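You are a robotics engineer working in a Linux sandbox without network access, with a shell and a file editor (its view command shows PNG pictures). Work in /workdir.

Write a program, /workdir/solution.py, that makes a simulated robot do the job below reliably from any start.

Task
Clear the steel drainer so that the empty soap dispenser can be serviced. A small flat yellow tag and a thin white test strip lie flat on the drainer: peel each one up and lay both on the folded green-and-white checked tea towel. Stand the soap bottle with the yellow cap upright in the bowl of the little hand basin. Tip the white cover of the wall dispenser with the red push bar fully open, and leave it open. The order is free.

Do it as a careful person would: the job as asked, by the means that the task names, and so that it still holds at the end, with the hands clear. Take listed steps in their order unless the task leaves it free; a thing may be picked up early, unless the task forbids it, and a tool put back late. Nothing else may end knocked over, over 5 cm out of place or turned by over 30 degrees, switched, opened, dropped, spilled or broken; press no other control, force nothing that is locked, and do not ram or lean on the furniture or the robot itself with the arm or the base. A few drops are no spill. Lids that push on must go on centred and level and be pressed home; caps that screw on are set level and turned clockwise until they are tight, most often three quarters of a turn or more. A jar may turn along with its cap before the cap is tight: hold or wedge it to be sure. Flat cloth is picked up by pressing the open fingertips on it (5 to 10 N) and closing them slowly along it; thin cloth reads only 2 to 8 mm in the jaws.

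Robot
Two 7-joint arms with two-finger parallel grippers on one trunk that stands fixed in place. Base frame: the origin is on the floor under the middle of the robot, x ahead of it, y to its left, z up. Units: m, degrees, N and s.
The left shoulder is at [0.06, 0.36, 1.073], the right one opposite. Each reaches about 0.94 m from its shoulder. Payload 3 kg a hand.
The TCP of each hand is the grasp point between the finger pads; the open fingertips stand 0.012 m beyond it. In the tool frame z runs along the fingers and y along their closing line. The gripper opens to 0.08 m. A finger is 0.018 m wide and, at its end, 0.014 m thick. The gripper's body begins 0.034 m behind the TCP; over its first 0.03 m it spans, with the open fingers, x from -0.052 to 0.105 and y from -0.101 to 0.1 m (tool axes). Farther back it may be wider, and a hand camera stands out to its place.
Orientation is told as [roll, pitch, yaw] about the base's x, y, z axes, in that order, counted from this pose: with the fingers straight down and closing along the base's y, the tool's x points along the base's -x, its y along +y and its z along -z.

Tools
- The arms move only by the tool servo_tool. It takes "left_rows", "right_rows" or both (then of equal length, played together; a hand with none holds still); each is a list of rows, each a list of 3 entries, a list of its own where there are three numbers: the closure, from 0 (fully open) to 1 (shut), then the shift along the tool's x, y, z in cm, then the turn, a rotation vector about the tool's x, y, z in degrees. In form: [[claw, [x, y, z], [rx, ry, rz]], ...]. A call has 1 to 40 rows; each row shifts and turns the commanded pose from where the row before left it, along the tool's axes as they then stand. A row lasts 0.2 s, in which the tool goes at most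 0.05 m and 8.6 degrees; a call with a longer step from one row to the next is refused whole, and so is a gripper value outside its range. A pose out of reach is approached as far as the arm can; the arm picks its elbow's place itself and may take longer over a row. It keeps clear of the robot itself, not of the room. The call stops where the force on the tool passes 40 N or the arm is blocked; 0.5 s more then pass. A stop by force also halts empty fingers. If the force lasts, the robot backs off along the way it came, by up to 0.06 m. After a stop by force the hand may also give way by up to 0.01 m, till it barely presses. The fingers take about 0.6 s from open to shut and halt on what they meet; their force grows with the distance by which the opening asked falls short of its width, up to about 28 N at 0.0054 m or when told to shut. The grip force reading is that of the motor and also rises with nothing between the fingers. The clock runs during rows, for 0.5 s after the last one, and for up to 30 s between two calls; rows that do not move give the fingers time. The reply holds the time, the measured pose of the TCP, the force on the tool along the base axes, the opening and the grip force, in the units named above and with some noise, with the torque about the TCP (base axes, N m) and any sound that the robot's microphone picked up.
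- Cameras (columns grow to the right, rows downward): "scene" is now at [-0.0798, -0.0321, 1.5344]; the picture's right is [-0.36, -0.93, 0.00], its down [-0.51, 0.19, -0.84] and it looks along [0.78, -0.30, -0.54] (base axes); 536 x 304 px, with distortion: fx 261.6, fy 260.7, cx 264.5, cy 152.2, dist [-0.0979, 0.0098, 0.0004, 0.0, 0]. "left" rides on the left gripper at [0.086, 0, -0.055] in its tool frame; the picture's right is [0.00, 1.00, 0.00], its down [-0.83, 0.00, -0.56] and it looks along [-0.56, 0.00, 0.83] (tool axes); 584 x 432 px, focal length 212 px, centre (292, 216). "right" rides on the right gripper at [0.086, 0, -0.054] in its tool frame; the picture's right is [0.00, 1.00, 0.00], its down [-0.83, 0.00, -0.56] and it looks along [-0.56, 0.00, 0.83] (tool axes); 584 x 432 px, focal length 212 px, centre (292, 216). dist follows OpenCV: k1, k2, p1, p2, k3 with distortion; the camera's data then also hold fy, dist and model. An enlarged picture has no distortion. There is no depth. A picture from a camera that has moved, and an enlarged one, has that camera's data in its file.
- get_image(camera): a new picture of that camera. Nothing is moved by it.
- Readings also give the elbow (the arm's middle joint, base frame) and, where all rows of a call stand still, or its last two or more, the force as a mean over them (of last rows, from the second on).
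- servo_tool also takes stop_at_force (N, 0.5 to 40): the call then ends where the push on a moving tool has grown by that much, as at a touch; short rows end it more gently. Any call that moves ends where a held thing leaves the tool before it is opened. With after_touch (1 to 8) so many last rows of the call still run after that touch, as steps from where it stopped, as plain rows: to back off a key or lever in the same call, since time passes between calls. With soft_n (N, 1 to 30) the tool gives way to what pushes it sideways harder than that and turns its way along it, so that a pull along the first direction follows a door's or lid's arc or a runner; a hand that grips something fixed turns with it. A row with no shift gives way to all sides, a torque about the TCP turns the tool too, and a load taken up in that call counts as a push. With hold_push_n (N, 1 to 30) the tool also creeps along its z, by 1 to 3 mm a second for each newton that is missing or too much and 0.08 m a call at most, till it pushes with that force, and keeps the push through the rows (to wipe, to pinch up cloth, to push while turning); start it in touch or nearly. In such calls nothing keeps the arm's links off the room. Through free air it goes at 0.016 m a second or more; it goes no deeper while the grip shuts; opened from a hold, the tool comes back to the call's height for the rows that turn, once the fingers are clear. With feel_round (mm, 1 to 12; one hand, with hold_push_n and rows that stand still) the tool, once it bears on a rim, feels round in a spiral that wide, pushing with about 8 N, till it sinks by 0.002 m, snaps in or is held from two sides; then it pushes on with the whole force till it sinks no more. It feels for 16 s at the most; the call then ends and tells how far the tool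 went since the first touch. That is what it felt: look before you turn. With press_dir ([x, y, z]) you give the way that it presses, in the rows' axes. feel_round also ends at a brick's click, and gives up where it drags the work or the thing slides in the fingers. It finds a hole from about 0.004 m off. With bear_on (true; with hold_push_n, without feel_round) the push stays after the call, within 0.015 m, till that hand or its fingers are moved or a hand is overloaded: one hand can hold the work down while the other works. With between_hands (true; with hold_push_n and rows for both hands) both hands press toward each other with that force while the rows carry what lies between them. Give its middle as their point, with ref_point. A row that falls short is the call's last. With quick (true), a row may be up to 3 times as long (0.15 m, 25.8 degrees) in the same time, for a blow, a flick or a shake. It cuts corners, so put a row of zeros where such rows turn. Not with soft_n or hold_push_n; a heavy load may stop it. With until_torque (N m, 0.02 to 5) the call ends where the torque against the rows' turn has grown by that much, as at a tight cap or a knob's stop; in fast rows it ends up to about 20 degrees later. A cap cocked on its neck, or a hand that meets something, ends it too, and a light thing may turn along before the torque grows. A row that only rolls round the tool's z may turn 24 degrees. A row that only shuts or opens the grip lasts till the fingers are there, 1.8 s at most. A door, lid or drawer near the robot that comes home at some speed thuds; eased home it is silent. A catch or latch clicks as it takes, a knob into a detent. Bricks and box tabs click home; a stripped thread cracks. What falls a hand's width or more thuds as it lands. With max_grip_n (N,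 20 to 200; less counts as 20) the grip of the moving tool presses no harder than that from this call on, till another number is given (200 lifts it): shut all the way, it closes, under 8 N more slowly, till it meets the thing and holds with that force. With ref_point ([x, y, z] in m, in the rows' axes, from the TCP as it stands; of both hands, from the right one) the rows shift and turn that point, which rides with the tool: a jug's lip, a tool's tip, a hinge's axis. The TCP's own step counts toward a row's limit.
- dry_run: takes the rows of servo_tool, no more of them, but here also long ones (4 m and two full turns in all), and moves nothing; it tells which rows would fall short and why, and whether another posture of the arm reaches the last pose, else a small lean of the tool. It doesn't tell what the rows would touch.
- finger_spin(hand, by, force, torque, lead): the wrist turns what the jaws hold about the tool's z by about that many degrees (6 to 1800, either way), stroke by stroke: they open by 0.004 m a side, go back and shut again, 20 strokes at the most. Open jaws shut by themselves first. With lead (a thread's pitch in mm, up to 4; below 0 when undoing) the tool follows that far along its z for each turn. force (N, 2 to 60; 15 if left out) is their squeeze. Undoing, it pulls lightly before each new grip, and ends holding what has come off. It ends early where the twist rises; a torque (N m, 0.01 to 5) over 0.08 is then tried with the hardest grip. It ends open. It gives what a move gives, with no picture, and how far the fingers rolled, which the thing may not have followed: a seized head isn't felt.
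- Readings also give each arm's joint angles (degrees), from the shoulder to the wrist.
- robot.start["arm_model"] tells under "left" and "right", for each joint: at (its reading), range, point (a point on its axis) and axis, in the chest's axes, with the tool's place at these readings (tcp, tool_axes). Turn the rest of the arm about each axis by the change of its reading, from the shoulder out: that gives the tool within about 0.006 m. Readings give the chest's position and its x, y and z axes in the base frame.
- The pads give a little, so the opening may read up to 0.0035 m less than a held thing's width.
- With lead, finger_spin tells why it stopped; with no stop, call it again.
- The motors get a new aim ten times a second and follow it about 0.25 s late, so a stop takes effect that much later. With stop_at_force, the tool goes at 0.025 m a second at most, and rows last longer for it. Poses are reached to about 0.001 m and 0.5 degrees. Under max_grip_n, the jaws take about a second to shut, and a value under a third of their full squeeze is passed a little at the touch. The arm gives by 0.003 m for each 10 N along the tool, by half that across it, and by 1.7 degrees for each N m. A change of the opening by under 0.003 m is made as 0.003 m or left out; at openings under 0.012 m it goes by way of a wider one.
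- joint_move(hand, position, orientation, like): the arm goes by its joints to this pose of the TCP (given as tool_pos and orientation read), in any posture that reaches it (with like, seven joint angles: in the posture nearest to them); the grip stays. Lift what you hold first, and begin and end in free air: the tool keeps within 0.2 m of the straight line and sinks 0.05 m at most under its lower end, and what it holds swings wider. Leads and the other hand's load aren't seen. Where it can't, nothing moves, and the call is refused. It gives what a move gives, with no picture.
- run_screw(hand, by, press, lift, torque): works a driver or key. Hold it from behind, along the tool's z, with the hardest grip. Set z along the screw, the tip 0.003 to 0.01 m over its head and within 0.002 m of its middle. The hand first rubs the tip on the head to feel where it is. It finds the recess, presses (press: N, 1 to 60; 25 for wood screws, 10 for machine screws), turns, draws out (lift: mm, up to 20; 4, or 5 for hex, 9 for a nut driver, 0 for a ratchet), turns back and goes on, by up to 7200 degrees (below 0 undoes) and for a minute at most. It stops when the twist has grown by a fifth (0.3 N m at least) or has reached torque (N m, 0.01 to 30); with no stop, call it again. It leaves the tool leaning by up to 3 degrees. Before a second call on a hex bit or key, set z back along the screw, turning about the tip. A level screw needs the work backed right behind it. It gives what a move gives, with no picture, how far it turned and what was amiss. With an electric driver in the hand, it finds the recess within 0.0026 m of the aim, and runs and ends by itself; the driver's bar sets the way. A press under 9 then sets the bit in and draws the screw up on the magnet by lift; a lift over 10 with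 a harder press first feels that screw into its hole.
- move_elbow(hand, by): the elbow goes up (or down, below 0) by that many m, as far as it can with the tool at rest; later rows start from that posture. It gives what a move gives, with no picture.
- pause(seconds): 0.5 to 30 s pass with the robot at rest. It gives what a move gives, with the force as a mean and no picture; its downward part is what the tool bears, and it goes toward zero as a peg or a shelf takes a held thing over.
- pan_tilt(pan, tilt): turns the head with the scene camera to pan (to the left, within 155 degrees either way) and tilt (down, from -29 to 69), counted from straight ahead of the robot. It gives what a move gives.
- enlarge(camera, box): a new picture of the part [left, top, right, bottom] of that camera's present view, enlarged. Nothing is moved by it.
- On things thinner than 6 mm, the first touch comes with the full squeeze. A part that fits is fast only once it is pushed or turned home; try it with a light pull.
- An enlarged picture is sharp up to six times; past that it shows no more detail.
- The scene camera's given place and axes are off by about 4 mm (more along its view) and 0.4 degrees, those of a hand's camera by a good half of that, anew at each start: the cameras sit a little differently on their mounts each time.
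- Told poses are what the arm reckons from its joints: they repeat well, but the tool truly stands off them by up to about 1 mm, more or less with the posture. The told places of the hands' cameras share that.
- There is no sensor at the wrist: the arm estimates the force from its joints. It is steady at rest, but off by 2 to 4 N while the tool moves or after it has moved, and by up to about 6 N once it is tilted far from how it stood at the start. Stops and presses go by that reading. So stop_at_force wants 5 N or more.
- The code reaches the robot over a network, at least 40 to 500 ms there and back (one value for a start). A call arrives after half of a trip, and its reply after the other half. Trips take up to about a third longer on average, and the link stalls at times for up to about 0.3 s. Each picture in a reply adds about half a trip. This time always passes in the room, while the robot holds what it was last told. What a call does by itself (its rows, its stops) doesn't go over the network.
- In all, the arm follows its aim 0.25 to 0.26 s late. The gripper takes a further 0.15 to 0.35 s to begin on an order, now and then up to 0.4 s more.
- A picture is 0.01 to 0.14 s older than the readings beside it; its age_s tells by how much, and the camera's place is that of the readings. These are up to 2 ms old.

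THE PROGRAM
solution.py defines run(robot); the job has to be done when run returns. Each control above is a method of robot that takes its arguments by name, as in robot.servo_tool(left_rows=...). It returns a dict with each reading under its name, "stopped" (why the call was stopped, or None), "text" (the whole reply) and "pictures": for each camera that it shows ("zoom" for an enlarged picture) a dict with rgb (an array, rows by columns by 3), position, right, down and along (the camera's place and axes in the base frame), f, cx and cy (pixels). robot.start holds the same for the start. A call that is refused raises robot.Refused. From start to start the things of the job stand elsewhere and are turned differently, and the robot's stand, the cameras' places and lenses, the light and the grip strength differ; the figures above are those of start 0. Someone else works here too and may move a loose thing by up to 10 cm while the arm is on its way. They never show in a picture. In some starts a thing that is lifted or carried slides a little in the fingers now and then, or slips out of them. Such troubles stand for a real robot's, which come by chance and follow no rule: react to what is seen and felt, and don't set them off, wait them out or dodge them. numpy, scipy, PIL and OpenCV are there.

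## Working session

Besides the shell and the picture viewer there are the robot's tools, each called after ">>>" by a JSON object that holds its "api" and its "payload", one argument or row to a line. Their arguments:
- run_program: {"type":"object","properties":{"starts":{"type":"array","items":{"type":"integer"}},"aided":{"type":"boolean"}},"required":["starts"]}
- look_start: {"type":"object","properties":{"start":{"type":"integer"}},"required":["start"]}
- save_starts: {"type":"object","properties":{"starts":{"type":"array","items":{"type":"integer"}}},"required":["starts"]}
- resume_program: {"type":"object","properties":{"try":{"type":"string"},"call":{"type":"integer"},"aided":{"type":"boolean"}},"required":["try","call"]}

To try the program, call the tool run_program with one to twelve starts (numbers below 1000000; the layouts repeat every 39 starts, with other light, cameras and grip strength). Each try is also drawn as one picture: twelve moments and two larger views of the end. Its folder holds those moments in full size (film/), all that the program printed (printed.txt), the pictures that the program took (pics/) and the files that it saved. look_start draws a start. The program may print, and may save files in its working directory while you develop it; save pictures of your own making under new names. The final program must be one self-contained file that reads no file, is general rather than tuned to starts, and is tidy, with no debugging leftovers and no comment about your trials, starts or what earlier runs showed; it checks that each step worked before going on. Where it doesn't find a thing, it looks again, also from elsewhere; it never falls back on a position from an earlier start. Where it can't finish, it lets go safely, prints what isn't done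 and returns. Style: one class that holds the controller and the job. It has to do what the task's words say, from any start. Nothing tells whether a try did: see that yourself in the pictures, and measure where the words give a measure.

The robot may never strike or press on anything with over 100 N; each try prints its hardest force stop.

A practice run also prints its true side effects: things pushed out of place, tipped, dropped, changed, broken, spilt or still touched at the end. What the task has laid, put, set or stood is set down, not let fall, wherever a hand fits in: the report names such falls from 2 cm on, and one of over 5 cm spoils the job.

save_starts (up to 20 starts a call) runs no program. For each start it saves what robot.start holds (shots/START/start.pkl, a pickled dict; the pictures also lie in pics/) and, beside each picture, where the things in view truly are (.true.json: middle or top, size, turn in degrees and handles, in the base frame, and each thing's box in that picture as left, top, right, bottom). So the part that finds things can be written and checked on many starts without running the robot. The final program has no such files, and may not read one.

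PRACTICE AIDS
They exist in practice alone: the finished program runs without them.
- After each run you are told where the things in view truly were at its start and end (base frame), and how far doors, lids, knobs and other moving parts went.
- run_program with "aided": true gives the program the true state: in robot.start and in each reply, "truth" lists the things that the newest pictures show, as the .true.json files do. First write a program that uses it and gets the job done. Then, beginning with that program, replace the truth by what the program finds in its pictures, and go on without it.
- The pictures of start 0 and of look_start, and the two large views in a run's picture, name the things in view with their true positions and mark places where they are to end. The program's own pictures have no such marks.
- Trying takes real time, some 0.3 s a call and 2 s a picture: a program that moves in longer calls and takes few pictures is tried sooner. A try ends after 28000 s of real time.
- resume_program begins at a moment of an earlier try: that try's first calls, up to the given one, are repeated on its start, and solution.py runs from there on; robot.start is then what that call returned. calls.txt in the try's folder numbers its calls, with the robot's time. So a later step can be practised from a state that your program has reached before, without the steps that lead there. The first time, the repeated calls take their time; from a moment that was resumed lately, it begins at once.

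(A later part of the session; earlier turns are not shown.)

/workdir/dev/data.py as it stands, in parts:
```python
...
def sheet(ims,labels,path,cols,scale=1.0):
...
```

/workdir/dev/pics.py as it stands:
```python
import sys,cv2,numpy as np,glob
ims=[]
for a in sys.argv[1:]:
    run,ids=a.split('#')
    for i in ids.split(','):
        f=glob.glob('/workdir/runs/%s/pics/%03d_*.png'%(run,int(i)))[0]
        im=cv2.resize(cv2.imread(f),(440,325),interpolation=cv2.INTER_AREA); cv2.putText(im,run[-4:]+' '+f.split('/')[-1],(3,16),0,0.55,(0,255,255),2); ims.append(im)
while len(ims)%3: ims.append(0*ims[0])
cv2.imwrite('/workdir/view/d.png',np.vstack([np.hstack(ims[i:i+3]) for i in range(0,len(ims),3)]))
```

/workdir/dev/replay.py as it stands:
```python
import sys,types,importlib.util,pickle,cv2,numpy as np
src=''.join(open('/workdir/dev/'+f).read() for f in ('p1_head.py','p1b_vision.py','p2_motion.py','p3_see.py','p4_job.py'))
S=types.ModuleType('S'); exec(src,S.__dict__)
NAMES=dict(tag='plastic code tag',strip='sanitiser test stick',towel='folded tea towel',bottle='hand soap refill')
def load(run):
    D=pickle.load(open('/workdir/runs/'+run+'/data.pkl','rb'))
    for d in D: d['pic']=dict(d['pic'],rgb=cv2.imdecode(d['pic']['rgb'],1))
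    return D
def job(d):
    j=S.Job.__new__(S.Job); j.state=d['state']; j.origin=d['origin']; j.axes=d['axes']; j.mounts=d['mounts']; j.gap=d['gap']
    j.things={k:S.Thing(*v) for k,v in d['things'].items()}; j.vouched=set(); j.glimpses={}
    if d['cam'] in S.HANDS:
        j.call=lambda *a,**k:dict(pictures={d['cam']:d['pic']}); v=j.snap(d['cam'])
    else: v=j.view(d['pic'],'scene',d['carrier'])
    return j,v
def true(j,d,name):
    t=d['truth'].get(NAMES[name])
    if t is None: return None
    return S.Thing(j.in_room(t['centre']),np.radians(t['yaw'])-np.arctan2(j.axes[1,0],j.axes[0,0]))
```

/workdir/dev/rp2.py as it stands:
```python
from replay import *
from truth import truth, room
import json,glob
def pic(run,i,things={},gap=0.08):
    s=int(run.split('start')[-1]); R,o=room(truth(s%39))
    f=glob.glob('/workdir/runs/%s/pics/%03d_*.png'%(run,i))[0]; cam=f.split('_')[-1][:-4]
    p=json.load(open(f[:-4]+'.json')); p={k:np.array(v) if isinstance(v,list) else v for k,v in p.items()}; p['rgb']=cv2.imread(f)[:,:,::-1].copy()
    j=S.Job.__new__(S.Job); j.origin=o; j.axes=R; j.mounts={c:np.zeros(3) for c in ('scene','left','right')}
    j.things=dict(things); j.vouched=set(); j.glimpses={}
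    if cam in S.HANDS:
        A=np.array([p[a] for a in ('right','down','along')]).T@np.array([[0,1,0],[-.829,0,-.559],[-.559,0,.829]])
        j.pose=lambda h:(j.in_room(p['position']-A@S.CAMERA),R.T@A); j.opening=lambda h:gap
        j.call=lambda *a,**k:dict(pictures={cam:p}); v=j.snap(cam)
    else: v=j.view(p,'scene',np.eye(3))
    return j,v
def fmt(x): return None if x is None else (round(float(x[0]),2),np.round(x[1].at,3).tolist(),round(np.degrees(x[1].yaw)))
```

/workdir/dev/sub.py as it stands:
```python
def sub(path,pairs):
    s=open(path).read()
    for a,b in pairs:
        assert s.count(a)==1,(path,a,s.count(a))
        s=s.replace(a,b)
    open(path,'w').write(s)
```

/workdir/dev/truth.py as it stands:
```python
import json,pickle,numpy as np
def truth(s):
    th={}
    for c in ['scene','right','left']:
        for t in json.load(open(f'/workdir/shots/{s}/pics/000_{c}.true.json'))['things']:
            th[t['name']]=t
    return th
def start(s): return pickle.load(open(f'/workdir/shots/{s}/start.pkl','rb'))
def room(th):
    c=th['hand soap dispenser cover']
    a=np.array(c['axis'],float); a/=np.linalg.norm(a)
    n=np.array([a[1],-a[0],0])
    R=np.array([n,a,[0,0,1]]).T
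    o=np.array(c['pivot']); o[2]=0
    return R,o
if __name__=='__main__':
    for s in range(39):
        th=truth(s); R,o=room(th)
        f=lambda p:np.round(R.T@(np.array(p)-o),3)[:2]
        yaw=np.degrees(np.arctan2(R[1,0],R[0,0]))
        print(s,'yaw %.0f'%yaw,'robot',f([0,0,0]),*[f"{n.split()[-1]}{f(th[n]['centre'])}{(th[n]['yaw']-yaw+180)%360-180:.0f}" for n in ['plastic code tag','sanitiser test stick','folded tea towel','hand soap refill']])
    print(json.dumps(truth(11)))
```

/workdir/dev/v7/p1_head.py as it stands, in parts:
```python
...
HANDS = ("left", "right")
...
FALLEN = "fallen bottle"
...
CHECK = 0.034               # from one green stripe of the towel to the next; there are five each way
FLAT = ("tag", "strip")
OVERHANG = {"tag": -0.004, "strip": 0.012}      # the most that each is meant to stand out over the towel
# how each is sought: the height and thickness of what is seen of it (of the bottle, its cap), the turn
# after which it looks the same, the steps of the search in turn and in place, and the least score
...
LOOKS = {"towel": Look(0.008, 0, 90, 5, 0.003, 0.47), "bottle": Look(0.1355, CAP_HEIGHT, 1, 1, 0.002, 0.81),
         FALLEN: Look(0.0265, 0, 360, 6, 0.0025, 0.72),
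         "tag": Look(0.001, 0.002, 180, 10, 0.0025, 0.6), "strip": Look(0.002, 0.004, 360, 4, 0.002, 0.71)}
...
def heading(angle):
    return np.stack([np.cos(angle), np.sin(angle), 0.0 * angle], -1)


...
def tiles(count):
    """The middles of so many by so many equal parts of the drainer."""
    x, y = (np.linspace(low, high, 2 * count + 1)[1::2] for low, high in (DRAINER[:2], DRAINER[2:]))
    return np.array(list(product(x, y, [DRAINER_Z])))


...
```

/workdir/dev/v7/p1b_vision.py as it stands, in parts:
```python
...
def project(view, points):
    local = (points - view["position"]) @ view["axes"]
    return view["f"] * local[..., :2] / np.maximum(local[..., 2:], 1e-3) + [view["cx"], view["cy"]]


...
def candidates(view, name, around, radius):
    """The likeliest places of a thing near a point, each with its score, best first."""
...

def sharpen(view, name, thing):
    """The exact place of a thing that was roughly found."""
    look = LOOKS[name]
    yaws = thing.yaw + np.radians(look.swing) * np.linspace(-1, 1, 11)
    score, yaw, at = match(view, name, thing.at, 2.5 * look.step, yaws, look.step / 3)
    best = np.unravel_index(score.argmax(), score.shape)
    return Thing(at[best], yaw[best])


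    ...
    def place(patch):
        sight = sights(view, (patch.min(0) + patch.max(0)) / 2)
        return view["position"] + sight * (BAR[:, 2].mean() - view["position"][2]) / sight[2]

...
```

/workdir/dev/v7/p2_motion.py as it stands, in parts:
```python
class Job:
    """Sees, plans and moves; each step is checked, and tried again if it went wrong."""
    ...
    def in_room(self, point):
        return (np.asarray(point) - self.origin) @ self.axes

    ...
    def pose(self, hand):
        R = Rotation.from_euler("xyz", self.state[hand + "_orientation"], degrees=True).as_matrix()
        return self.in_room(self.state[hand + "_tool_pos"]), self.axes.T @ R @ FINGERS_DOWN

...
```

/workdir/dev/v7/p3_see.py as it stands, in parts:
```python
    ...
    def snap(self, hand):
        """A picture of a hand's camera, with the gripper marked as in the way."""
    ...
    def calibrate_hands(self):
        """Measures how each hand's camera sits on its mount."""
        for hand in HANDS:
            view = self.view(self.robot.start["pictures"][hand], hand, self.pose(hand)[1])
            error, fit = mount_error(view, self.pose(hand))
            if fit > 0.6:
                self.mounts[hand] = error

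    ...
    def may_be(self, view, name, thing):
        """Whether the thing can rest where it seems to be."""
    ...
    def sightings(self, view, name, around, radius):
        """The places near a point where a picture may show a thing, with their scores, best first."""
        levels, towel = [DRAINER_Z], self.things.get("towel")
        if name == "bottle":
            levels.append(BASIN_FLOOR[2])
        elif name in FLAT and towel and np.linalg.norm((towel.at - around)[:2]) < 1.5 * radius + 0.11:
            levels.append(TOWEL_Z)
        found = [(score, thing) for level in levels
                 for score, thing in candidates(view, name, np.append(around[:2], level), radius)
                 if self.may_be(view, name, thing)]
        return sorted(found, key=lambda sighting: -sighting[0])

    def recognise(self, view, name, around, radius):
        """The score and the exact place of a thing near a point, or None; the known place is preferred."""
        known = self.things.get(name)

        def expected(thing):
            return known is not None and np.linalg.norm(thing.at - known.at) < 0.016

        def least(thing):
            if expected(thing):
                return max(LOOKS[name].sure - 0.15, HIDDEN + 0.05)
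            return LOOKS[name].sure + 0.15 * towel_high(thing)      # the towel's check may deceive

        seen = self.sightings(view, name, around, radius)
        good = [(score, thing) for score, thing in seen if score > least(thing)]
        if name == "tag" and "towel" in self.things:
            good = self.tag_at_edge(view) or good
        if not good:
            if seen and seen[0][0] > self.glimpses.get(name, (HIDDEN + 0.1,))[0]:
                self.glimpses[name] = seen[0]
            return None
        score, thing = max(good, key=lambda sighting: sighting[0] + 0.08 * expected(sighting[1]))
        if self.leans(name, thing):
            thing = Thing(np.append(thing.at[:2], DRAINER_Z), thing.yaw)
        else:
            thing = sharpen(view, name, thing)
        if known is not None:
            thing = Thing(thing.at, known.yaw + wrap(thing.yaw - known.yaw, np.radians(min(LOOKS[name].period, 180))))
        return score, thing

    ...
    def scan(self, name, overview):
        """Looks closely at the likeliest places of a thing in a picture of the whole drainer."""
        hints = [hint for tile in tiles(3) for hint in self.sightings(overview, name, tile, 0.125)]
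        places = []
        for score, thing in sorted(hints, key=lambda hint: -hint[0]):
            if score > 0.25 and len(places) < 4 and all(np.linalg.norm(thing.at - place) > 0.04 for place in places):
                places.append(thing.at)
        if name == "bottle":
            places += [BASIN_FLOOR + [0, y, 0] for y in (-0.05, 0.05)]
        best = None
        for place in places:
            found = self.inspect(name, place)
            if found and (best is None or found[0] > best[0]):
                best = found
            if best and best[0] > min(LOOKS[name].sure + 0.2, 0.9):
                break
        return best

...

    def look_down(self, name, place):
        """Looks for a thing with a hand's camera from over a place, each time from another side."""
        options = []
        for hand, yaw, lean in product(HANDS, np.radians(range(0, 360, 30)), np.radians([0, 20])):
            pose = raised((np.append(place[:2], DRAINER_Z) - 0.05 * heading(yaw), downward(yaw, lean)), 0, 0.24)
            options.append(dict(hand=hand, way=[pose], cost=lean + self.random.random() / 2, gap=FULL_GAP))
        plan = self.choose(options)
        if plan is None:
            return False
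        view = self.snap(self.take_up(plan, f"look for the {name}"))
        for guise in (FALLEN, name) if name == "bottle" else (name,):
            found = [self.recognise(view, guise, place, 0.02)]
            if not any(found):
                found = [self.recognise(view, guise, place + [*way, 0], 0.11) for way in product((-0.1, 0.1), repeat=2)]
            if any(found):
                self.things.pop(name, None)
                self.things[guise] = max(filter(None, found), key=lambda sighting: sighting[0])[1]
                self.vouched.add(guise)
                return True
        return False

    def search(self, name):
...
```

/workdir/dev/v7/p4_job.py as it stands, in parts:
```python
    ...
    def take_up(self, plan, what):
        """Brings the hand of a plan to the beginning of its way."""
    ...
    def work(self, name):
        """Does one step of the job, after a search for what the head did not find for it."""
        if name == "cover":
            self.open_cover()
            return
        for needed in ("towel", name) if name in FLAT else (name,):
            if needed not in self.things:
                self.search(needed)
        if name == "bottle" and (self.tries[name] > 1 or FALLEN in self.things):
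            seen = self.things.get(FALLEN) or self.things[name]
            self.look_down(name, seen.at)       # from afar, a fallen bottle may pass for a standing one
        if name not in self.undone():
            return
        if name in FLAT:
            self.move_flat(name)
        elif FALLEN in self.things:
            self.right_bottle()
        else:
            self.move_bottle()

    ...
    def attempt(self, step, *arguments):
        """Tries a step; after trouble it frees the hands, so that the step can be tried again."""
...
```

```bash
cd /workdir/dev; cat > a_.py <<'E'
from rp2 import *
print(S.tiles(2).round(3))
for i in (100,106,126,138,143,164):
    j,v=pic('076_start3994',i)
    p,R=j.pose('x'); q=p+0.24*R[:,2]; yaw=np.arctan2(-R[1,0],-R[0,0]); place=q+0.05*S.heading(yaw); place[2]=S.DRAINER_Z
    print(i,'place',place.round(3))
    for g in (S.FALLEN,'bottle'):
        print('  ',g,fmt(j.recognise(v,g,place,0.02)),[fmt(j.recognise(v,g,place+[*w,0],0.11)) for w in S.product((-.1,.1),repeat=2)])
        print('      ',[fmt(x) for w in S.product((-.1,.1),repeat=2) for x in j.sightings(v,g,place+[*w,0],0.11)[:1]])
E
python a_.py
```

```text
[[-0.508  0.334  0.912]
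 [-0.508  0.645  0.912]
 [-0.177  0.334  0.912]
 [-0.177  0.645  0.912]]
100 place [-0.506  0.33   0.912]
   fallen bottle None [None, None, None, None]
       [(0.5, [-0.593, 0.205, 0.912], 66), (0.47, [-0.593, 0.423, 0.912], 12), (0.45, [-0.508, 0.285, 0.912], 210), (0.58, [-0.471, 0.435, 0.912], 180)]
   bottle None [None, None, None, None]
       [(0.4, [-0.506, 0.168, 0.912], 0), (0.4, [-0.476, 0.162, 0.912], 0), (0.64, [-0.47, 0.436, 0.912], 0)]
106 place [-0.508  0.643  0.912]
   fallen bottle None [None, None, None, None]
       [(0.54, [-0.573, 0.503, 0.912], 336), (0.42, [-0.615, 0.848, 0.912], 78), (0.55, [-0.383, 0.443, 0.912], 240), (0.37, [-0.298, 0.706, 0.912], 0)]
   bottle None [None, None, None, None]
       [(0.4, [-0.582, 0.837, 0.912], 0), (0.63, [-0.478, 0.433, 0.912], 0), (0.4, [-0.342, 0.675, 0.912], 0)]
126 place [-0.177  0.331  0.912]
   fallen bottle None [None, None, None, None]
       [(0.4, [-0.377, 0.261, 0.912], 180), (0.55, [-0.217, 0.539, 0.912], 66), (0.3, [-0.062, 0.189, 0.912], 126), (0.46, [-0.035, 0.424, 0.912], 96)]
   bottle None [None, None, None, None]
       [(0.4, [-0.361, 0.297, 0.912], 0), (0.4, [-0.353, 0.325, 0.912], 0), (0.4, [-0.097, 0.183, 0.912], 0)]
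138 place [-0.177  0.644  0.912]
   fallen bottle None [None, None, None, None]
       [(0.6, [-0.255, 0.499, 0.912], 246), (0.22, [-0.25, 0.669, 0.912], 234), (0.36, [-0.147, 0.434, 0.912], 198), (0.18, [-0.185, 0.839, 0.912], 90)]
   bottle None [None, None, None, None]
       [(0.4, [-0.279, 0.81, 0.912], 0), (0.4, [-0.003, 0.64, 0.912], 0)]
143 place [-0.166 -0.081  0.912]
   fallen bottle None [None, None, None, None]
       []
   bottle None [None, None, None, None]
       [(0.16, [-0.266, -0.243, 0.78], 0), (0.18, [-0.106, -0.243, 0.78], 0), (0.08, [-0.14, -0.019, 0.78], 0)]
164 place [-0.468  0.435  0.912]
   fallen bottle None [None, (0.74, [-0.463, 0.436, 0.912], 144), None, None]
       [(0.52, [-0.468, 0.422, 0.912], 144), (0.74, [-0.463, 0.432, 0.912], 144), (0.52, [-0.433, 0.415, 0.912], 318), (0.54, [-0.473, 0.425, 0.912], 132)]
   bottle (0.99, [-0.47, 0.435, 0.912], -1) [None, (0.92, [-0.47, 0.435, 0.912], 1), None, None]
       [(0.4, [-0.466, 0.267, 0.912], 0), (0.92, [-0.47, 0.437, 0.912], 0), (0.4, [-0.432, 0.255, 0.912], 0), (0.4, [-0.312, 0.487, 0.912], 0)]
```

```bash
cd /workdir; python dev/pics.py 076_start3996#132,134,137,158,174 075_start3983#141,143,177 076_start4001#86,88,90,115,117,126,133; awk '{printf "%s:%s:%s ", $1,int($2),substr($4,1,3)}' runs/076_start4001/calls.txt | cut -c500-2500
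```

```text
joi 53:89:joi 54:91:joi 55:93:joi 56:94:pan 57:94:enl 58:96:pan 59:97:enl 60:98:pan 61:98:enl 62:100:pan 63:100:enl 64:105:joi 65:107:joi 66:108:joi 67:110:joi 68:112:ser 69:112:get 70:114:ser 71:114:get 72:115:ser 73:115:get 74:117:pau 75:118:ser 76:120:joi 77:121:joi 78:124:joi 79:125:joi 80:126:pan 81:127:enl 82:128:pan 83:129:enl 84:130:pan 85:130:enl 86:132:pan 87:132:enl 88:135:joi 89:137:joi 90:139:joi 91:140:joi 92:141:joi 93:143:ser 94:143:get 95:145:ser 96:145:get 97:147:ser 98:149:ser 99:152:ser 100:153:ser 101:154:ser 102:159:ser 103:159:get 104:160:ser 105:162:ser 106:165:ser 107:166:ser 108:168:ser 109:168:get 110:170:joi 111:172:joi 112:173:joi 113:175:joi 114:177:joi 115:179:joi 116:180:joi 117:182:joi 118:183:pan 119:183:enl 120:185:pan 121:185:enl 122:187:pan 123:187:enl 124:189:pan 125:189:enl 126:191:joi 127:193:joi 128:194:joi 129:196:joi 130:198:ser 131:198:get 132:200:ser 133:202:ser 134:205:ser 135:211:ser 136:212:ser 137:212:get 138:220:joi 139:221:joi 140:223:joi 141:225:joi 142:226:joi 143:228:joi 144:229:joi 145:231:joi 146:232:joi 147:233:joi 148:234:joi 149:235:joi 150:237:ser 151:237:get 152:238:ser 153:239:get 154:240:ser 155:242:ser 156:244:ser 157:246:ser 158:247:ser 159:253:ser 160:253:get 161:255:ser 162:257:ser 163:259:ser 164:260:ser 165:262:ser 166:262:get 167:264:joi 168:266:joi 169:268:joi 170:270:joi 171:271:joi 172:274:joi 173:275:joi 174:276:joi 175:278:joi 176:279:pan 177:279:enl 178:281:pan 179:281:enl 180:283:pan 181:283:enl 182:284:pan 183:285:enl 184:287:joi 185:290:joi 186:291:joi 187:293:joi 188:294:joi 189:296:joi 190:298:joi 191:300:ser 192:300:get 193:302:ser 194:302:get 195:304:ser 196:304:get 197:305:ser 198:307:ser 199:310:ser 200:311:ser 201:312:ser 202:317:ser 203:318:get 204:319:ser 205:320:ser 206:323:ser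 207:324:ser 208:326:ser 209:326:get 210:330:joi 211:332:joi 212:333:joi 213:335:joi 214:336:joi 215:338:joi 216:339:joi 217:340:pan 218:340:enl 219:342:pan 220:342:enl 221:344:pan 222:344:enl 223:346:pan 2
```

View /workdir/view/d.png

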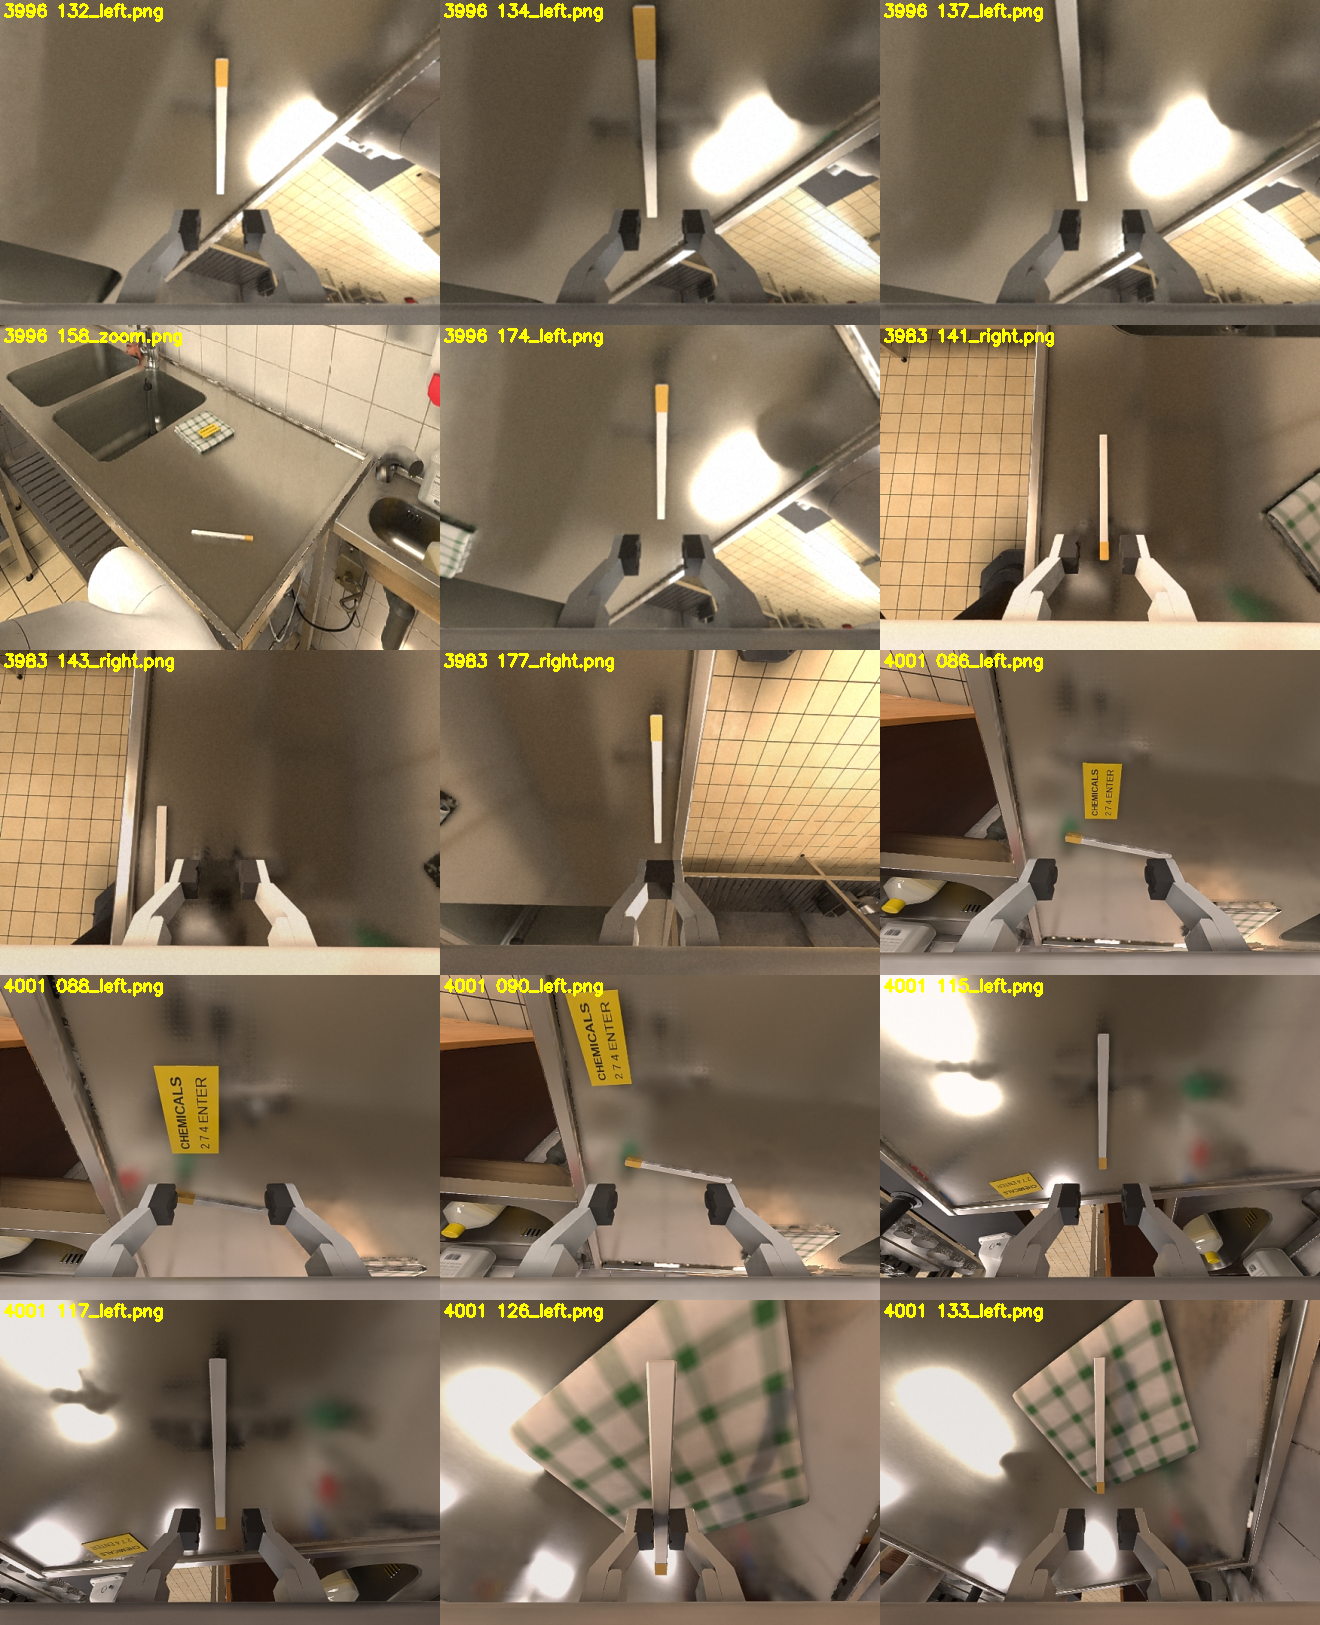

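```bash
cd /workdir/dev; cat logged.py; ls ../runs/*/data.pkl | wc -l; nproc; cat > a_.py <<'E'
from replay import *
import glob
n=0
for f in sorted(glob.glob('/workdir/runs/*/data.pkl')):
    D=pickle.load(open(f,'rb'))
    if not D or 'mounts' not in D[0]: continue
    k=[ (d['cam'][0], round(d['truth']['hand soap refill']['centre'][2],2)) for d in D if 'hand soap refill' in d['truth'] and d['cam'] in S.HANDS]
    fall=[x for x in k if 0.92<x[1]<0.96]
    n+=1
    if fall: print(f.split('/')[-2],len(D),len(fall))
print(n); print(D[0].keys(), D[5]['truth']['hand soap refill'])
E
python a_.py
```

```text
import time, pickle, traceback
np.set_printoptions(precision=4, suppress=True, linewidth=200)
NAMES=dict(tag='plastic code tag',strip='sanitiser test stick',towel='folded tea towel',bottle='hand soap refill'); NAMES[FALLEN]='hand soap refill'
LOG=open('log.txt','w')
def log(*a): print(*a,file=LOG,flush=True)
_print=print
class Dev(Job):
    def __init__(self, robot):
        super().__init__(robot); self.th={}; self.note(robot.start); self.data=[]; self.kind='start'; self.flags=[]
    def note(self,d):
        for t in d.get('truth') or []: self.th[t['name']]=t
    def flag(self,s): self.flags.append(s); log('FLAG',s)
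    def call(self,control,**a):
        try: d=super().call(control,**a)
        except self.robot.Refused as e:
            self.flag('refused %s %s'%(control,str(e)[:80])); raise
        self.note(d)
        h=a.get('hand') or ('left' if 'left_rows' in a else 'right' if 'right_rows' in a else None)
        if h and control!='dry_run':
            ex=[l for l in d['text'].split('\n') if not l.startswith(('left_','right_','t:','chest','head','right joints allow','left joints allow'))]
            ex=[e for e in ex if not e.startswith('stops so far')]; ex=[e[:60]+'..' if 'changed by as much' in e else e for e in ex]
            dq=''; clr=self.clearance(h,self.joints(h)[None],True)[0]
            if 'like' in a:
                de=np.linalg.norm(self.links(h,self.joints(h))[0]-self.links(h,np.radians(a['like']))[0],axis=1).max()
                dq=' dq %.0f de %.3f'%(np.abs(np.array(a['like'])-d[h+'_joint angles']).max(),de)
                if de>0.035: dq+=' like %s'%np.round(a['like']).astype(int).tolist(); self.flag('leg off %.0f cm clr %.3f'%(100*de,clr))
            log('  t%.1f'%d['t'],control[:5],h[0],self.pose(h)[0],'q',np.round(d[h+'_joint angles']).astype(int).tolist(),'F',np.round(np.array(d[h+'_force'])@self.axes,1),'g',d[h+'_finger_gap'],d[h+'_finger_force'],'clr %.3f'%clr+dq,*ex)
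        if control in('get_image','enlarge'):
            for cam,pic in (d.get('pictures') or {}).items():
                p=dict(pic); p['rgb']=cv2.imencode('.png',np.ascontiguousarray(pic['rgb']))[1]
                self.data.append(dict(kind=self.kind,cam=cam,pic=p,truth=dict(self.th),seen=[t['name'] for t in d.get('truth') or []],state={k:v for k,v in self.state.items() if k not in('pictures','truth')},gap=dict(self.gap),
                    origin=self.origin,axes=self.axes,mounts=dict(self.mounts),things={k:tuple(v) for k,v in self.things.items()},pushed=getattr(self,'pushed',0.0)))
        return d
    def view(self,picture,camera,carrier):
        if self.data: self.data[-1]['carrier']=carrier
        return super().view(picture,camera,carrier)
    def true(self,name):
        t=self.th.get(NAMES[name])
        if t is None: return None
        p=self.in_room(t['centre']); p[2]=t['foot_top_z'][0]; yaw=np.radians(t['yaw'])-np.arctan2(self.axes[1,0],self.axes[0,0])
        if name==FALLEN:
            if t['tilt']<60: return None
            a=getattr(self,'pushed',0.0); yaw=a+wrap(yaw+np.pi/2-a,np.pi); p[2]=DRAINER_Z
        if name=='towel': p=p-0.008*heading(yaw+np.pi/2)
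        return Thing(p,yaw)
    def err(self,name,thing):
        t=self.true(name)
        if t is None: return ''
        return 'err %s %.0f'%(np.round(1000*(thing.at-t.at)).astype(int),0 if name=='bottle' else np.degrees(wrap(thing.yaw-t.yaw,np.radians(min(180,LOOKS[name].period)))))
    def room_err(self):
        c=self.th.get('hand soap dispenser cover')
        if not c: return ''
        a=unit(c['axis'])@self.axes
        return 'room err %s yaw %.2f'%(np.round(-1000*self.in_room(c['pivot'])[:2],1),np.degrees(np.arctan2(a[0],a[1])))
    def find_room(self):
        self.kind='room'; super().find_room(); log('ROOM',self.room_err(),{k:np.round(1000*v,1) for k,v in self.mounts.items()}); self.room=self.room_err()
    def refine_room(self,hand):
        self.kind='refine'; super().refine_room(hand); log('REFINED',self.room_err()); self.room+=' -> '+self.room_err()[9:].split('yaw')[0]
    def read_cover(self,view):
        super().read_cover(view); log('COVER #%d %.1f true'%(len(self.data)-1,np.degrees(self.cover)),self.th.get('hand soap dispenser cover',{}).get('now'))
    def recognise(self,view,name,around,radius):
        self.data[-1].setdefault('asked',[]).append((name,around,radius))
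        r=super().recognise(view,name,around,radius)
        log('    see #%d'%(len(self.data)-1),self.data[-1]['cam'],name,'NONE' if r is None else '%.2f %s %.0f %s'%(r[0],r[1].at.round(3),np.degrees(r[1].yaw),self.err(name,r[1])),'all',self.last)
        t=self.true(name)
        if r is not None and t is not None and np.linalg.norm(r[1].at-t.at)>0.02: self.flag('false %s %.2f #%d'%(name,r[0],len(self.data)-1))
        return r
    def sightings(self,view,name,around,radius):
        r=super().sightings(view,name,around,radius); self.last=[round(float(s),2) for s,_ in r[:3]]; return r
    def touch_down(self,hand,pose):
        r=super().touch_down(hand,pose); log('TOUCH',r); return r
    def choose(self,options,*a,**k):
        t0=time.time(); r=super().choose(options,*a,**k)
        log('PLAN',None if r is None else '%s cost %.2f'%(r['hand'],r['cost']),'%.1fs'%(time.time()-t0)); return r
    def survey(self):
        self.kind='survey'; t0=time.time(); super().survey()
        log('SURVEY',{n:(t.at.round(3).tolist(),round(np.degrees(t.yaw)),self.err(n,t)) for n,t in self.things.items()},np.degrees(self.cover),self.vouched,'real %.0f'%(time.time()-t0))
    def search(self,name):
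        self.flag('search '+name); self.kind='search'; super().search(name)
    def slide(self,name):
        log('FLAG slide '+name); self.flags.append('slide'); super().slide(name)
    def work(self,name):
        t0=time.time(); log('=== WORK',name); self.kind=name
        try: super().work(name)
        except Trouble as e: log('TROUBLE',e); raise
        finally: log('=== END',name,'real %.0f'%(time.time()-t0),{n:self.th.get(NAMES[n],{}).get('tilt') for n in NAMES})
def run(robot):
    j=Dev(robot); j.room=''
    try: j.run()
    finally:
        pickle.dump(j.data,open('data.pkl','wb')); print(j.room,'|',j.flags)
133
2Traceback (most recent call last):
  File "/workdir/dev/a_.py", line 5, in <module>
    D=pickle.load(open(f,'rb'))
EOFError: Ran out of input
```

```bash
cd /workdir/dev; cat > a_.py <<'E'
from replay import *
import glob
out=[]
for f in sorted(glob.glob('/workdir/runs/*/data.pkl')):
    try: D=pickle.load(open(f,'rb'))
    except Exception: continue
    if not D or 'mounts' not in D[0]: continue
    for i,d in enumerate(D):
        t=d['truth'].get('hand soap refill')
        if t and d['cam'] in S.HANDS and 'hand soap refill' in d['seen']:
            asked=[a[0] for a in d.get('asked',[])]
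            if 'bottle' in asked or S.FALLEN in asked:
                d=dict(d,id='%s#%d'%(f.split('/')[-2],i),down=S.FALLEN in asked); out.append(d)
pickle.dump(out,open('/tmp/bot.pkl','wb'))
import collections
print(collections.Counter((d['down'],round(d['truth']['hand soap refill']['centre'][2],2)) for d in out))
E
python a_.py
```

```text
Counter({(False, 0.98): 259, (True, 0.94): 235, (False, 0.85): 114, (True, 0.98): 60, (False, 0.94): 18})
```

```bash
cd /workdir/dev; cat > a_.py <<'E'
from replay import *
import multiprocessing as mp
D=pickle.load(open('/tmp/bot.pkl','rb'))
def again(j,v,g,seen):
    return sorted([x for _,t in seen[:2] for x in j.sightings(v,g,t.at,0.01)[:1]],key=lambda x:-x[0])
def one(k):
    d=dict(D[k]); d['pic']=dict(d['pic'],rgb=cv2.imdecode(d['pic']['rgb'],1)); j,v=job(d); rng=np.random.default_rng(k)
    c=j.in_room(d['truth']['hand soap refill']['centre']); z=c[2]; c[2]=S.DRAINER_Z
    px=S.project(v,c+[0,0,2*(z-S.DRAINER_Z) if z>0.96 else 0.02])
    inview=(30<px[0]<554) and (30<px[1]<260)
    a=c+[*rng.uniform(-0.1,0.1,2),0]; r={}
    for g in ('bottle',S.FALLEN):
        s=j.sightings(v,g,a,0.11); n=again(j,v,g,s)
        f=lambda s:(round(float(s[0][0]),2),round(float(np.linalg.norm((s[0][1].at-c)[:2])),3)) if s else (0,9)
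        r[g]=(f(s),f(n))
    return d['id'],round(z,2),inview,r
if __name__=='__main__':
    ks=[k for k,d in enumerate(D) if d['down']]
    st=[k for k in ks if D[k]['truth']['hand soap refill']['centre'][2]>0.96]; fa=[k for k in ks if k not in st][::2]
    with mp.Pool(2) as p: R=p.map(one,st+fa)
    pickle.dump(R,open('/tmp/R.pkl','wb'))
    for z in (0.98,0.94):
        rr=[r for r in R if r[1]==z and r[2]]; print(z,len(rr))
        for g in ('bottle',S.FALLEN):
            for w in (0,1): print('  ',g,'old' if w==0 else 'new',np.percentile([r[3][g][w][0] for r in rr],[0,5,10,25,50,75,90,95,100]).round(2),'far',sum(r[3][g][w][1]>0.015 and r[3][g][w][0]>S.LOOKS[g].sure for r in rr),'pass',sum(r[3][g][w][0]>S.LOOKS[g].sure for r in rr))
E
time OMP_NUM_THREADS=1 python a_.py
```

```text
0.98 26
   bottle old [0.13 0.43 0.46 0.6  0.78 0.98 0.99 0.99 1.  ] far 0 pass 12
   bottle new [0.14 0.45 0.62 0.8  0.96 0.98 0.99 0.99 1.  ] far 0 pass 18
   fallen bottle old [0.43 0.5  0.52 0.54 0.59 0.61 0.64 0.68 0.71] far 0 pass 0
   fallen bottle new [0.49 0.5  0.51 0.53 0.56 0.59 0.62 0.69 0.71] far 0 pass 0
0.94 63
   bottle old [0.   0.   0.   0.23 0.4  0.46 0.63 0.7  0.91] far 1 pass 1
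   bottle new [0.   0.   0.   0.25 0.4  0.46 0.58 0.64 0.92] far 2 pass 2
   fallen bottle old [0.46 0.53 0.56 0.61 0.75 0.83 0.95 0.97 0.99] far 0 pass 34
   fallen bottle new [0.54 0.56 0.6  0.71 0.81 0.9  0.96 0.98 1.  ] far 0 pass 44
real	0m51.483s
user	1m38.855s
sys	0m0.340s
```

```bash
cd /workdir/dev; cat > b_.py <<'E'
from replay import *
from data import sheet
R=pickle.load(open('/tmp/R.pkl','rb')); D={d['id']:d for d in pickle.load(open('/tmp/bot.pkl','rb'))}
ims=[];labs=[]
for id,z,iv,r in R:
    if not iv: continue
    b,f=r['bottle'][1],r[S.FALLEN][1]
    if (z==0.98 and (b[0]<0.81 or f[0]>0.67)) or (z==0.94 and b[0]>0.75):
        ims.append(cv2.imdecode(D[id]['pic']['rgb'],1)); labs.append('%s b%.2f/%.2f f%.2f'%(id,r['bottle'][0][0],b[0],f[0]))
sheet(ims,labs,'/workdir/view/d.png',4,0.6); print(len(ims))
E
python b_.py
```

```text
10
```

View /workdir/view/d.png

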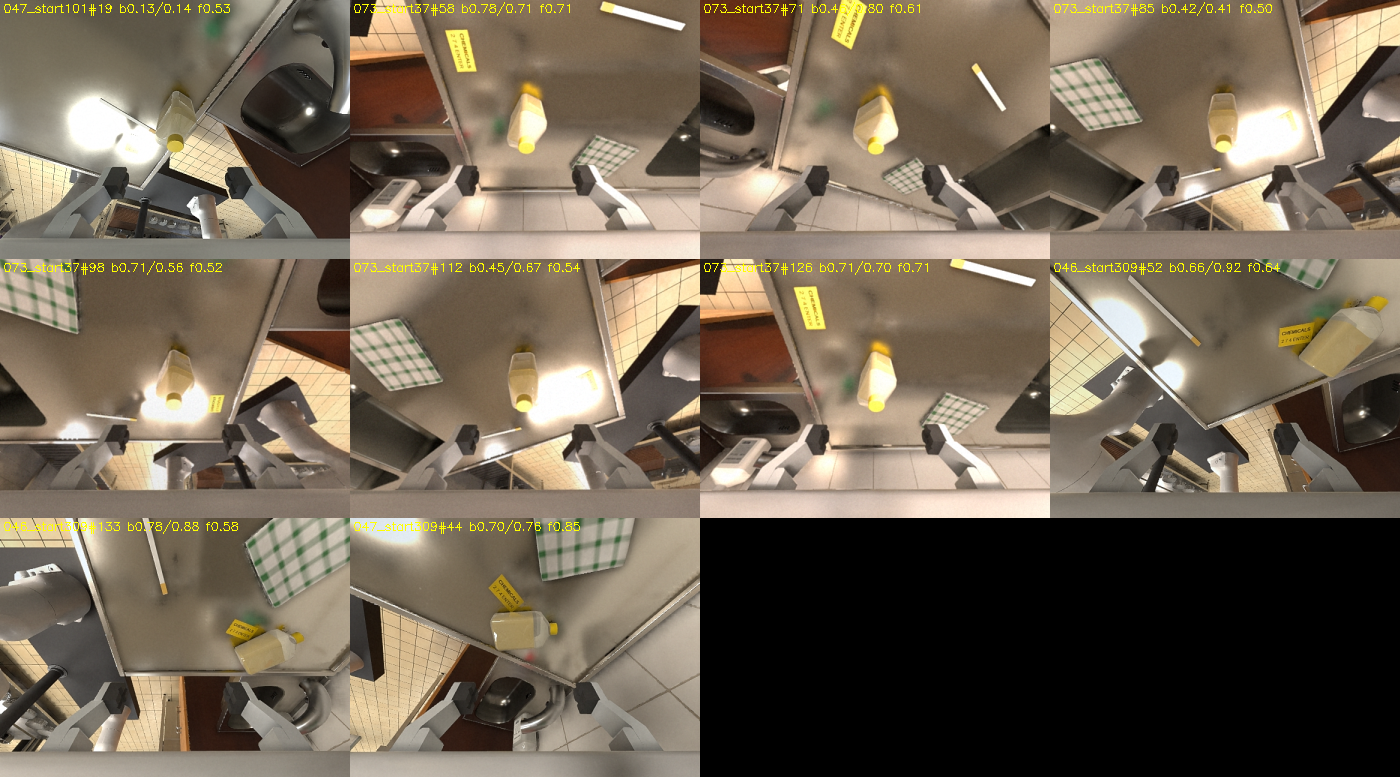

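```bash
cd /workdir/dev; cat > e_.py <<'E'
from sub import sub
sub('p3_see.py',[
('''        seen = self.sightings(view, name, around, radius)
        good = [''','''        seen = self.sightings(view, name, around, radius)
        if name in BOTTLES:     # the outline changes with the line of sight, so each is judged again where it is
            seen = ranked(again for _, thing in seen[:3] for again in self.sightings(view, name, thing.at, 0.01)[:1])
        good = ['''),
('''        found = [(score, thing) for level in levels
                 for score, thing in candidates(view, name, np.append(around[:2], level), radius)
                 if self.may_be(view, name, thing)]
        return sorted(found, key=lambda sighting: -sighting[0])
''','''        return ranked((score, thing) for level in levels
                      for score, thing in candidates(view, name, np.append(around[:2], level), radius)
                      if self.may_be(view, name, thing))
'''),
('''        hints = [hint for tile in tiles(3) for hint in self.sightings(overview, name, tile, 0.125)]
        places = []
        for score, thing in sorted(hints, key=lambda hint: -hint[0]):
''','''        places = []
        for score, thing in ranked(hint for tile in tiles(3) for hint in self.sightings(overview, name, tile, 0.125)):
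'''),
('''        view = self.snap(self.take_up(plan, f"look for the {name}"))
        for guise in (FALLEN, name) if name == "bottle" else (name,):
            found = [self.recognise(view, guise, place, 0.02)]
            if not any(found):
                found = [self.recognise(view, guise, place + [*way, 0], 0.11) for way in product((-0.1, 0.1), repeat=2)]
            if any(found):
                self.things.pop(name, None)
                self.things[guise] = max(filter(None, found), key=lambda sighting: sighting[0])[1]
                self.vouched.add(guise)
                return True
        return False
''','''        return self.pick_out(self.snap(self.take_up(plan, f"look for the {name}")), name, place)
'''),
('''    def look_down(self, name, place):
''','''    def pick_out(self, view, name, place):
        """Finds a thing in a picture from above, at a place or else round it; tells whether it did."""
        guises = BOTTLES if name == "bottle" else (name,)
        quarters = [place + [*way, 0] for way in product((-0.1, 0.1), repeat=2)]
        for middles, radius in (([place], 0.02), (quarters, 0.11)):
            seen = [(guise, self.recognise(view, guise, middle, radius)) for guise, middle in product(guises, middles)]
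            best = ranked((found[0] - LOOKS[guise].sure, guise, found[1]) for guise, found in seen if found)
            if best:
                _, guise, thing = best[0]
                self.things = {other: known for other, known in self.things.items() if other not in guises}
                self.things[guise] = thing
                self.vouched.add(guise)
                return True
        return False

    def look_down(self, name, place):
'''),
])
sub('p1b_vision.py',[
('''def sharpen(view, name, thing):
''','''def ranked(sightings):
    """Sightings in the order of their scores, best first."""
    return sorted(sightings, key=lambda sighting: -sighting[0])


def sharpen(view, name, thing):
''')])
sub('p1_head.py',[('''FLAT = ("tag", "strip")
''','''FLAT = ("tag", "strip")
BOTTLES = ("bottle", FALLEN)
''')])
sub('p4_job.py',[('''                for hand in HANDS:
                    self.attempt(self.park, hand)
''','''                for hand in 2 * HANDS:      # an arm that was stopped on its way gets a second turn
                    self.attempt(self.park, hand)
''')])
E
python e_.py; cat > a_.py <<'E'
from replay import *
import replay, glob, multiprocessing as mp
O=types.ModuleType('O'); exec(open('final_v7.txt').read(),O.__dict__)
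def old_pick(j,v,name,place):
    for guise in (S.FALLEN,name):
        found=[O.Job.recognise(j,v,guise,place,0.02)]
        if not any(found): found=[O.Job.recognise(j,v,guise,place+[*w,0],0.11) for w in S.product((-.1,.1),repeat=2)]
        if any(found): return guise,max(filter(None,found),key=lambda s:s[0])[1]
D=[d for d in pickle.load(open('/tmp/bot.pkl','rb')) if d['down']]
def one(k):
    d=dict(D[k]); d['pic']=dict(d['pic'],rgb=cv2.imdecode(d['pic']['rgb'],1)); j,v=job(d)
    p,R=j.pose(d['cam']); q=p+0.24*R[:,2]; place=q+0.05*S.heading(np.arctan2(R[1,1],R[0,1])-np.pi/2); place[2]=S.DRAINER_Z
    c=j.in_room(d['truth']['hand soap refill']['centre']); truth='bottle' if c[2]>0.96 else S.FALLEN
    def judge(r): return 'none' if r is None else 'ok' if r[0]==truth and np.linalg.norm((r[1].at-c)[:2])<0.02 else 'false '+r[0]
    a=judge(old_pick(j,v,'bottle',place))
    b=judge([(g,j.things[g]) for g in S.BOTTLES if g in j.things][0] if j.pick_out(v,'bottle',place) else None)
    return d['id'],truth,a,b,round(float(np.linalg.norm((place-c)[:2])),2)
if __name__=='__main__':
    with mp.Pool(2) as p: R=p.map(one,range(len(D)),4)
    import collections
    for k,n in sorted(collections.Counter(r[1:4] for r in R).items()): print(k,n)
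    print([r for r in R if r[3].startswith('false') or (r[2]=='ok' and r[3]!='ok')])
E
time OMP_NUM_THREADS=1 python a_.py
```

```text
('bottle', 'false bottle', 'false bottle') 20
('bottle', 'false bottle', 'none') 1
('bottle', 'false bottle', 'ok') 1
('bottle', 'none', 'false bottle') 1
('bottle', 'none', 'false fallen bottle') 1
('bottle', 'none', 'none') 12
('bottle', 'none', 'ok') 5
('bottle', 'ok', 'false bottle') 1
('bottle', 'ok', 'ok') 18
('fallen bottle', 'false bottle', 'false bottle') 3
('fallen bottle', 'false bottle', 'none') 12
('fallen bottle', 'false bottle', 'ok') 2
('fallen bottle', 'none', 'false bottle') 10
('fallen bottle', 'none', 'none') 115
('fallen bottle', 'none', 'ok') 8
('fallen bottle', 'ok', 'none') 2
('fallen bottle', 'ok', 'ok') 83
[('046_start309#22', 'fallen bottle', 'none', 'false bottle', 0.25), ('046_start309#52', 'fallen bottle', 'none', 'false bottle', 0.25), ('046_start309#62', 'fallen bottle', 'false bottle', 'false bottle', 0.25), ('046_start309#63', 'fallen bottle', 'false bottle', 'false bottle', 0.19), ('046_start309#83', 'fallen bottle', 'ok', 'none', 0.05), ('046_start309#92', 'fallen bottle', 'none', 'false bottle', 0.25), ('046_start309#133', 'fallen bottle', 'false bottle', 'false bottle', 0.25), ('046_start517#25', 'fallen bottle', 'none', 'false bottle', 0.26), ('047_start2036#45', 'fallen bottle', 'none', 'false bottle', 0.32), ('047_start2036#62', 'fallen bottle', 'none', 'false bottle', 0.32), ('047_start2036#91', 'fallen bottle', 'ok', 'none', 0.12), ('047_start2036#98', 'fallen bottle', 'none', 'false bottle', 0.32), ('047_start2036#107', 'fallen bottle', 'none', 'false bottle', 0.32), ('047_start2041#20', 'fallen bottle', 'none', 'false bottle', 0.41), ('047_start309#41', 'fallen bottle', 'none', 'false bottle',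 0.25), ('065_start37#18', 'bottle', 'false bottle', 'false bottle', 0.14), ('065_start37#30', 'bottle', 'false bottle', 'false bottle', 0.32), ('065_start37#31', 'bottle', 'false bottle', 'false bottle', 0.2), ('072_start37#32', 'bottle', 'false bottle', 'false bottle', 0.14), ('072_start37#33', 'bottle', 'false bottle', 'false bottle', 0.16), ('072_start37#44', 'bottle', 'false bottle', 'false bottle', 0.14), ('072_start37#57', 'bottle', 'false bottle', 'false bottle', 0.32), ('072_start37#58', 'bottle', 'false bottle', 'false bottle', 0.2), ('073_start37#32', 'bottle', 'false bottle', 'false bottle', 0.32), ('073_start37#33', 'bottle', 'false bottle', 'false bottle', 0.2), ('073_start37#46', 'bottle', 'false bottle', 'false bottle', 0.32), ('073_start37#47', 'bottle', 'none', 'false bottle', 0.23), ('073_start37#59', 'bottle', 'false bottle', 'false bottle', 0.15), ('073_start37#73', 'bottle', 'false bottle', 'false bottle', 0.32), ('073_start37#74', 'bottle', 'false bottle', 'false bottle', 0.23), ('073_start37#86', 'bottle', 'false bottle', 'false bottle', 0.15), ('073_start37#87', 'bottle', 'false bottle', 'false bottle', 0.16), ('073_start37#99', 'bottle', 'false bottle', 'false bottle', 0.15), ('073_start37#114', 'bottle', 'false bottle', 'false bottle', 0.32), ('073_start37#115', 'bottle', 'false bottle', 'false bottle', 0.2), ('073_start37#126', 'bottle', 'none', 'false fallen bottle', 0.0), ('073_start37#128', 'bottle', 'false bottle', 'false bottle', 0.32), ('073_start37#129', 'bottle', 'ok', 'false bottle', 0.23)]
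real	9m28.018s
user	18m39.839s
sys	0m0.649s
```

```bash
cd /workdir/dev; cat > e_.py <<'E'
from sub import sub
sub('p3_see.py',[
('''        guises = BOTTLES if name == "bottle" else (name,)
''','''        guises = BOTTLES if self.may_have_fallen(name) else (name,)
'''),
('''ranked((found[0] - LOOKS[guise].sure, guise, found[1]) for guise, found in seen if found)
            if best:
                _, guise, thing = best[0]
''','''ranked((*found, guise) for guise, found in seen if found)
            if best:
                _, thing, guise = best[0]
'''),
('''    def pick_out(self, view, name, place):
''','''    def may_have_fallen(self, name):
        """Whether it is the bottle, and a try with it has gone wrong."""
        return name == "bottle" and self.tries[name] > 1

    def pick_out(self, view, name, place):
''')])
sub('p4_job.py',[('''        if name == "bottle" and (self.tries[name] > 1 or FALLEN in self.things):
''','''        if self.may_have_fallen(name):
''')])
sub('replay.py',[("j.glimpses={}","j.glimpses={}; j.tries=dict(bottle=2)")])
sub('rp2.py',[("j.glimpses={}","j.glimpses={}; j.tries=dict(bottle=2)")])
sub('a_.py',[("a=judge(old_pick(j,v,'bottle',place))","a='-'\n    if np.linalg.norm((place-c)[:2])>0.22: return d['id'],truth,'far','far',0")])
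E
python e_.py; time OMP_NUM_THREADS=1 python a_.py; cat > b_.py <<'E'
from rp2 import *
for i,pl in ((100,[-0.508,0.334,0.912]),(164,[-0.468,0.435,0.912])):
    j,v=pic('076_start3994',i); print(j.pick_out(v,'bottle',np.array(pl)),j.things)
E
python b_.py
```

```text
('bottle', '-', 'false bottle') 12
('bottle', '-', 'false fallen bottle') 1
('bottle', '-', 'none') 10
('bottle', '-', 'ok') 24
('bottle', 'far', 'far') 13
('fallen bottle', '-', 'false bottle') 2
('fallen bottle', '-', 'none') 27
('fallen bottle', '-', 'ok') 91
('fallen bottle', 'far', 'far') 115
[('046_start309#63', 'fallen bottle', '-', 'false bottle', 0.19), ('046_start309#134', 'fallen bottle', '-', 'false bottle', 0.19), ('065_start37#18', 'bottle', '-', 'false bottle', 0.14), ('065_start37#31', 'bottle', '-', 'false bottle', 0.2), ('072_start37#32', 'bottle', '-', 'false bottle', 0.14), ('072_start37#33', 'bottle', '-', 'false bottle', 0.16), ('072_start37#44', 'bottle', '-', 'false bottle', 0.14), ('072_start37#58', 'bottle', '-', 'false bottle', 0.2), ('073_start37#33', 'bottle', '-', 'false bottle', 0.2), ('073_start37#59', 'bottle', '-', 'false bottle', 0.15), ('073_start37#86', 'bottle', '-', 'false bottle', 0.15), ('073_start37#87', 'bottle', '-', 'false bottle', 0.16), ('073_start37#99', 'bottle', '-', 'false bottle', 0.15), ('073_start37#115', 'bottle', '-', 'false bottle', 0.2), ('073_start37#126', 'bottle', '-', 'false fallen bottle', 0.0)]
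True {'bottle': Thing(at=array([-0.46933333,  0.436     ,  0.912     ]), yaw=np.float64(0.0034906585039886622))}
True {'bottle': Thing(at=array([-0.47 ,  0.435,  0.912]), yaw=np.float64(-0.013962634015954637))}
real	3m36.897s
user	7m3.120s
sys	0m0.442s
```

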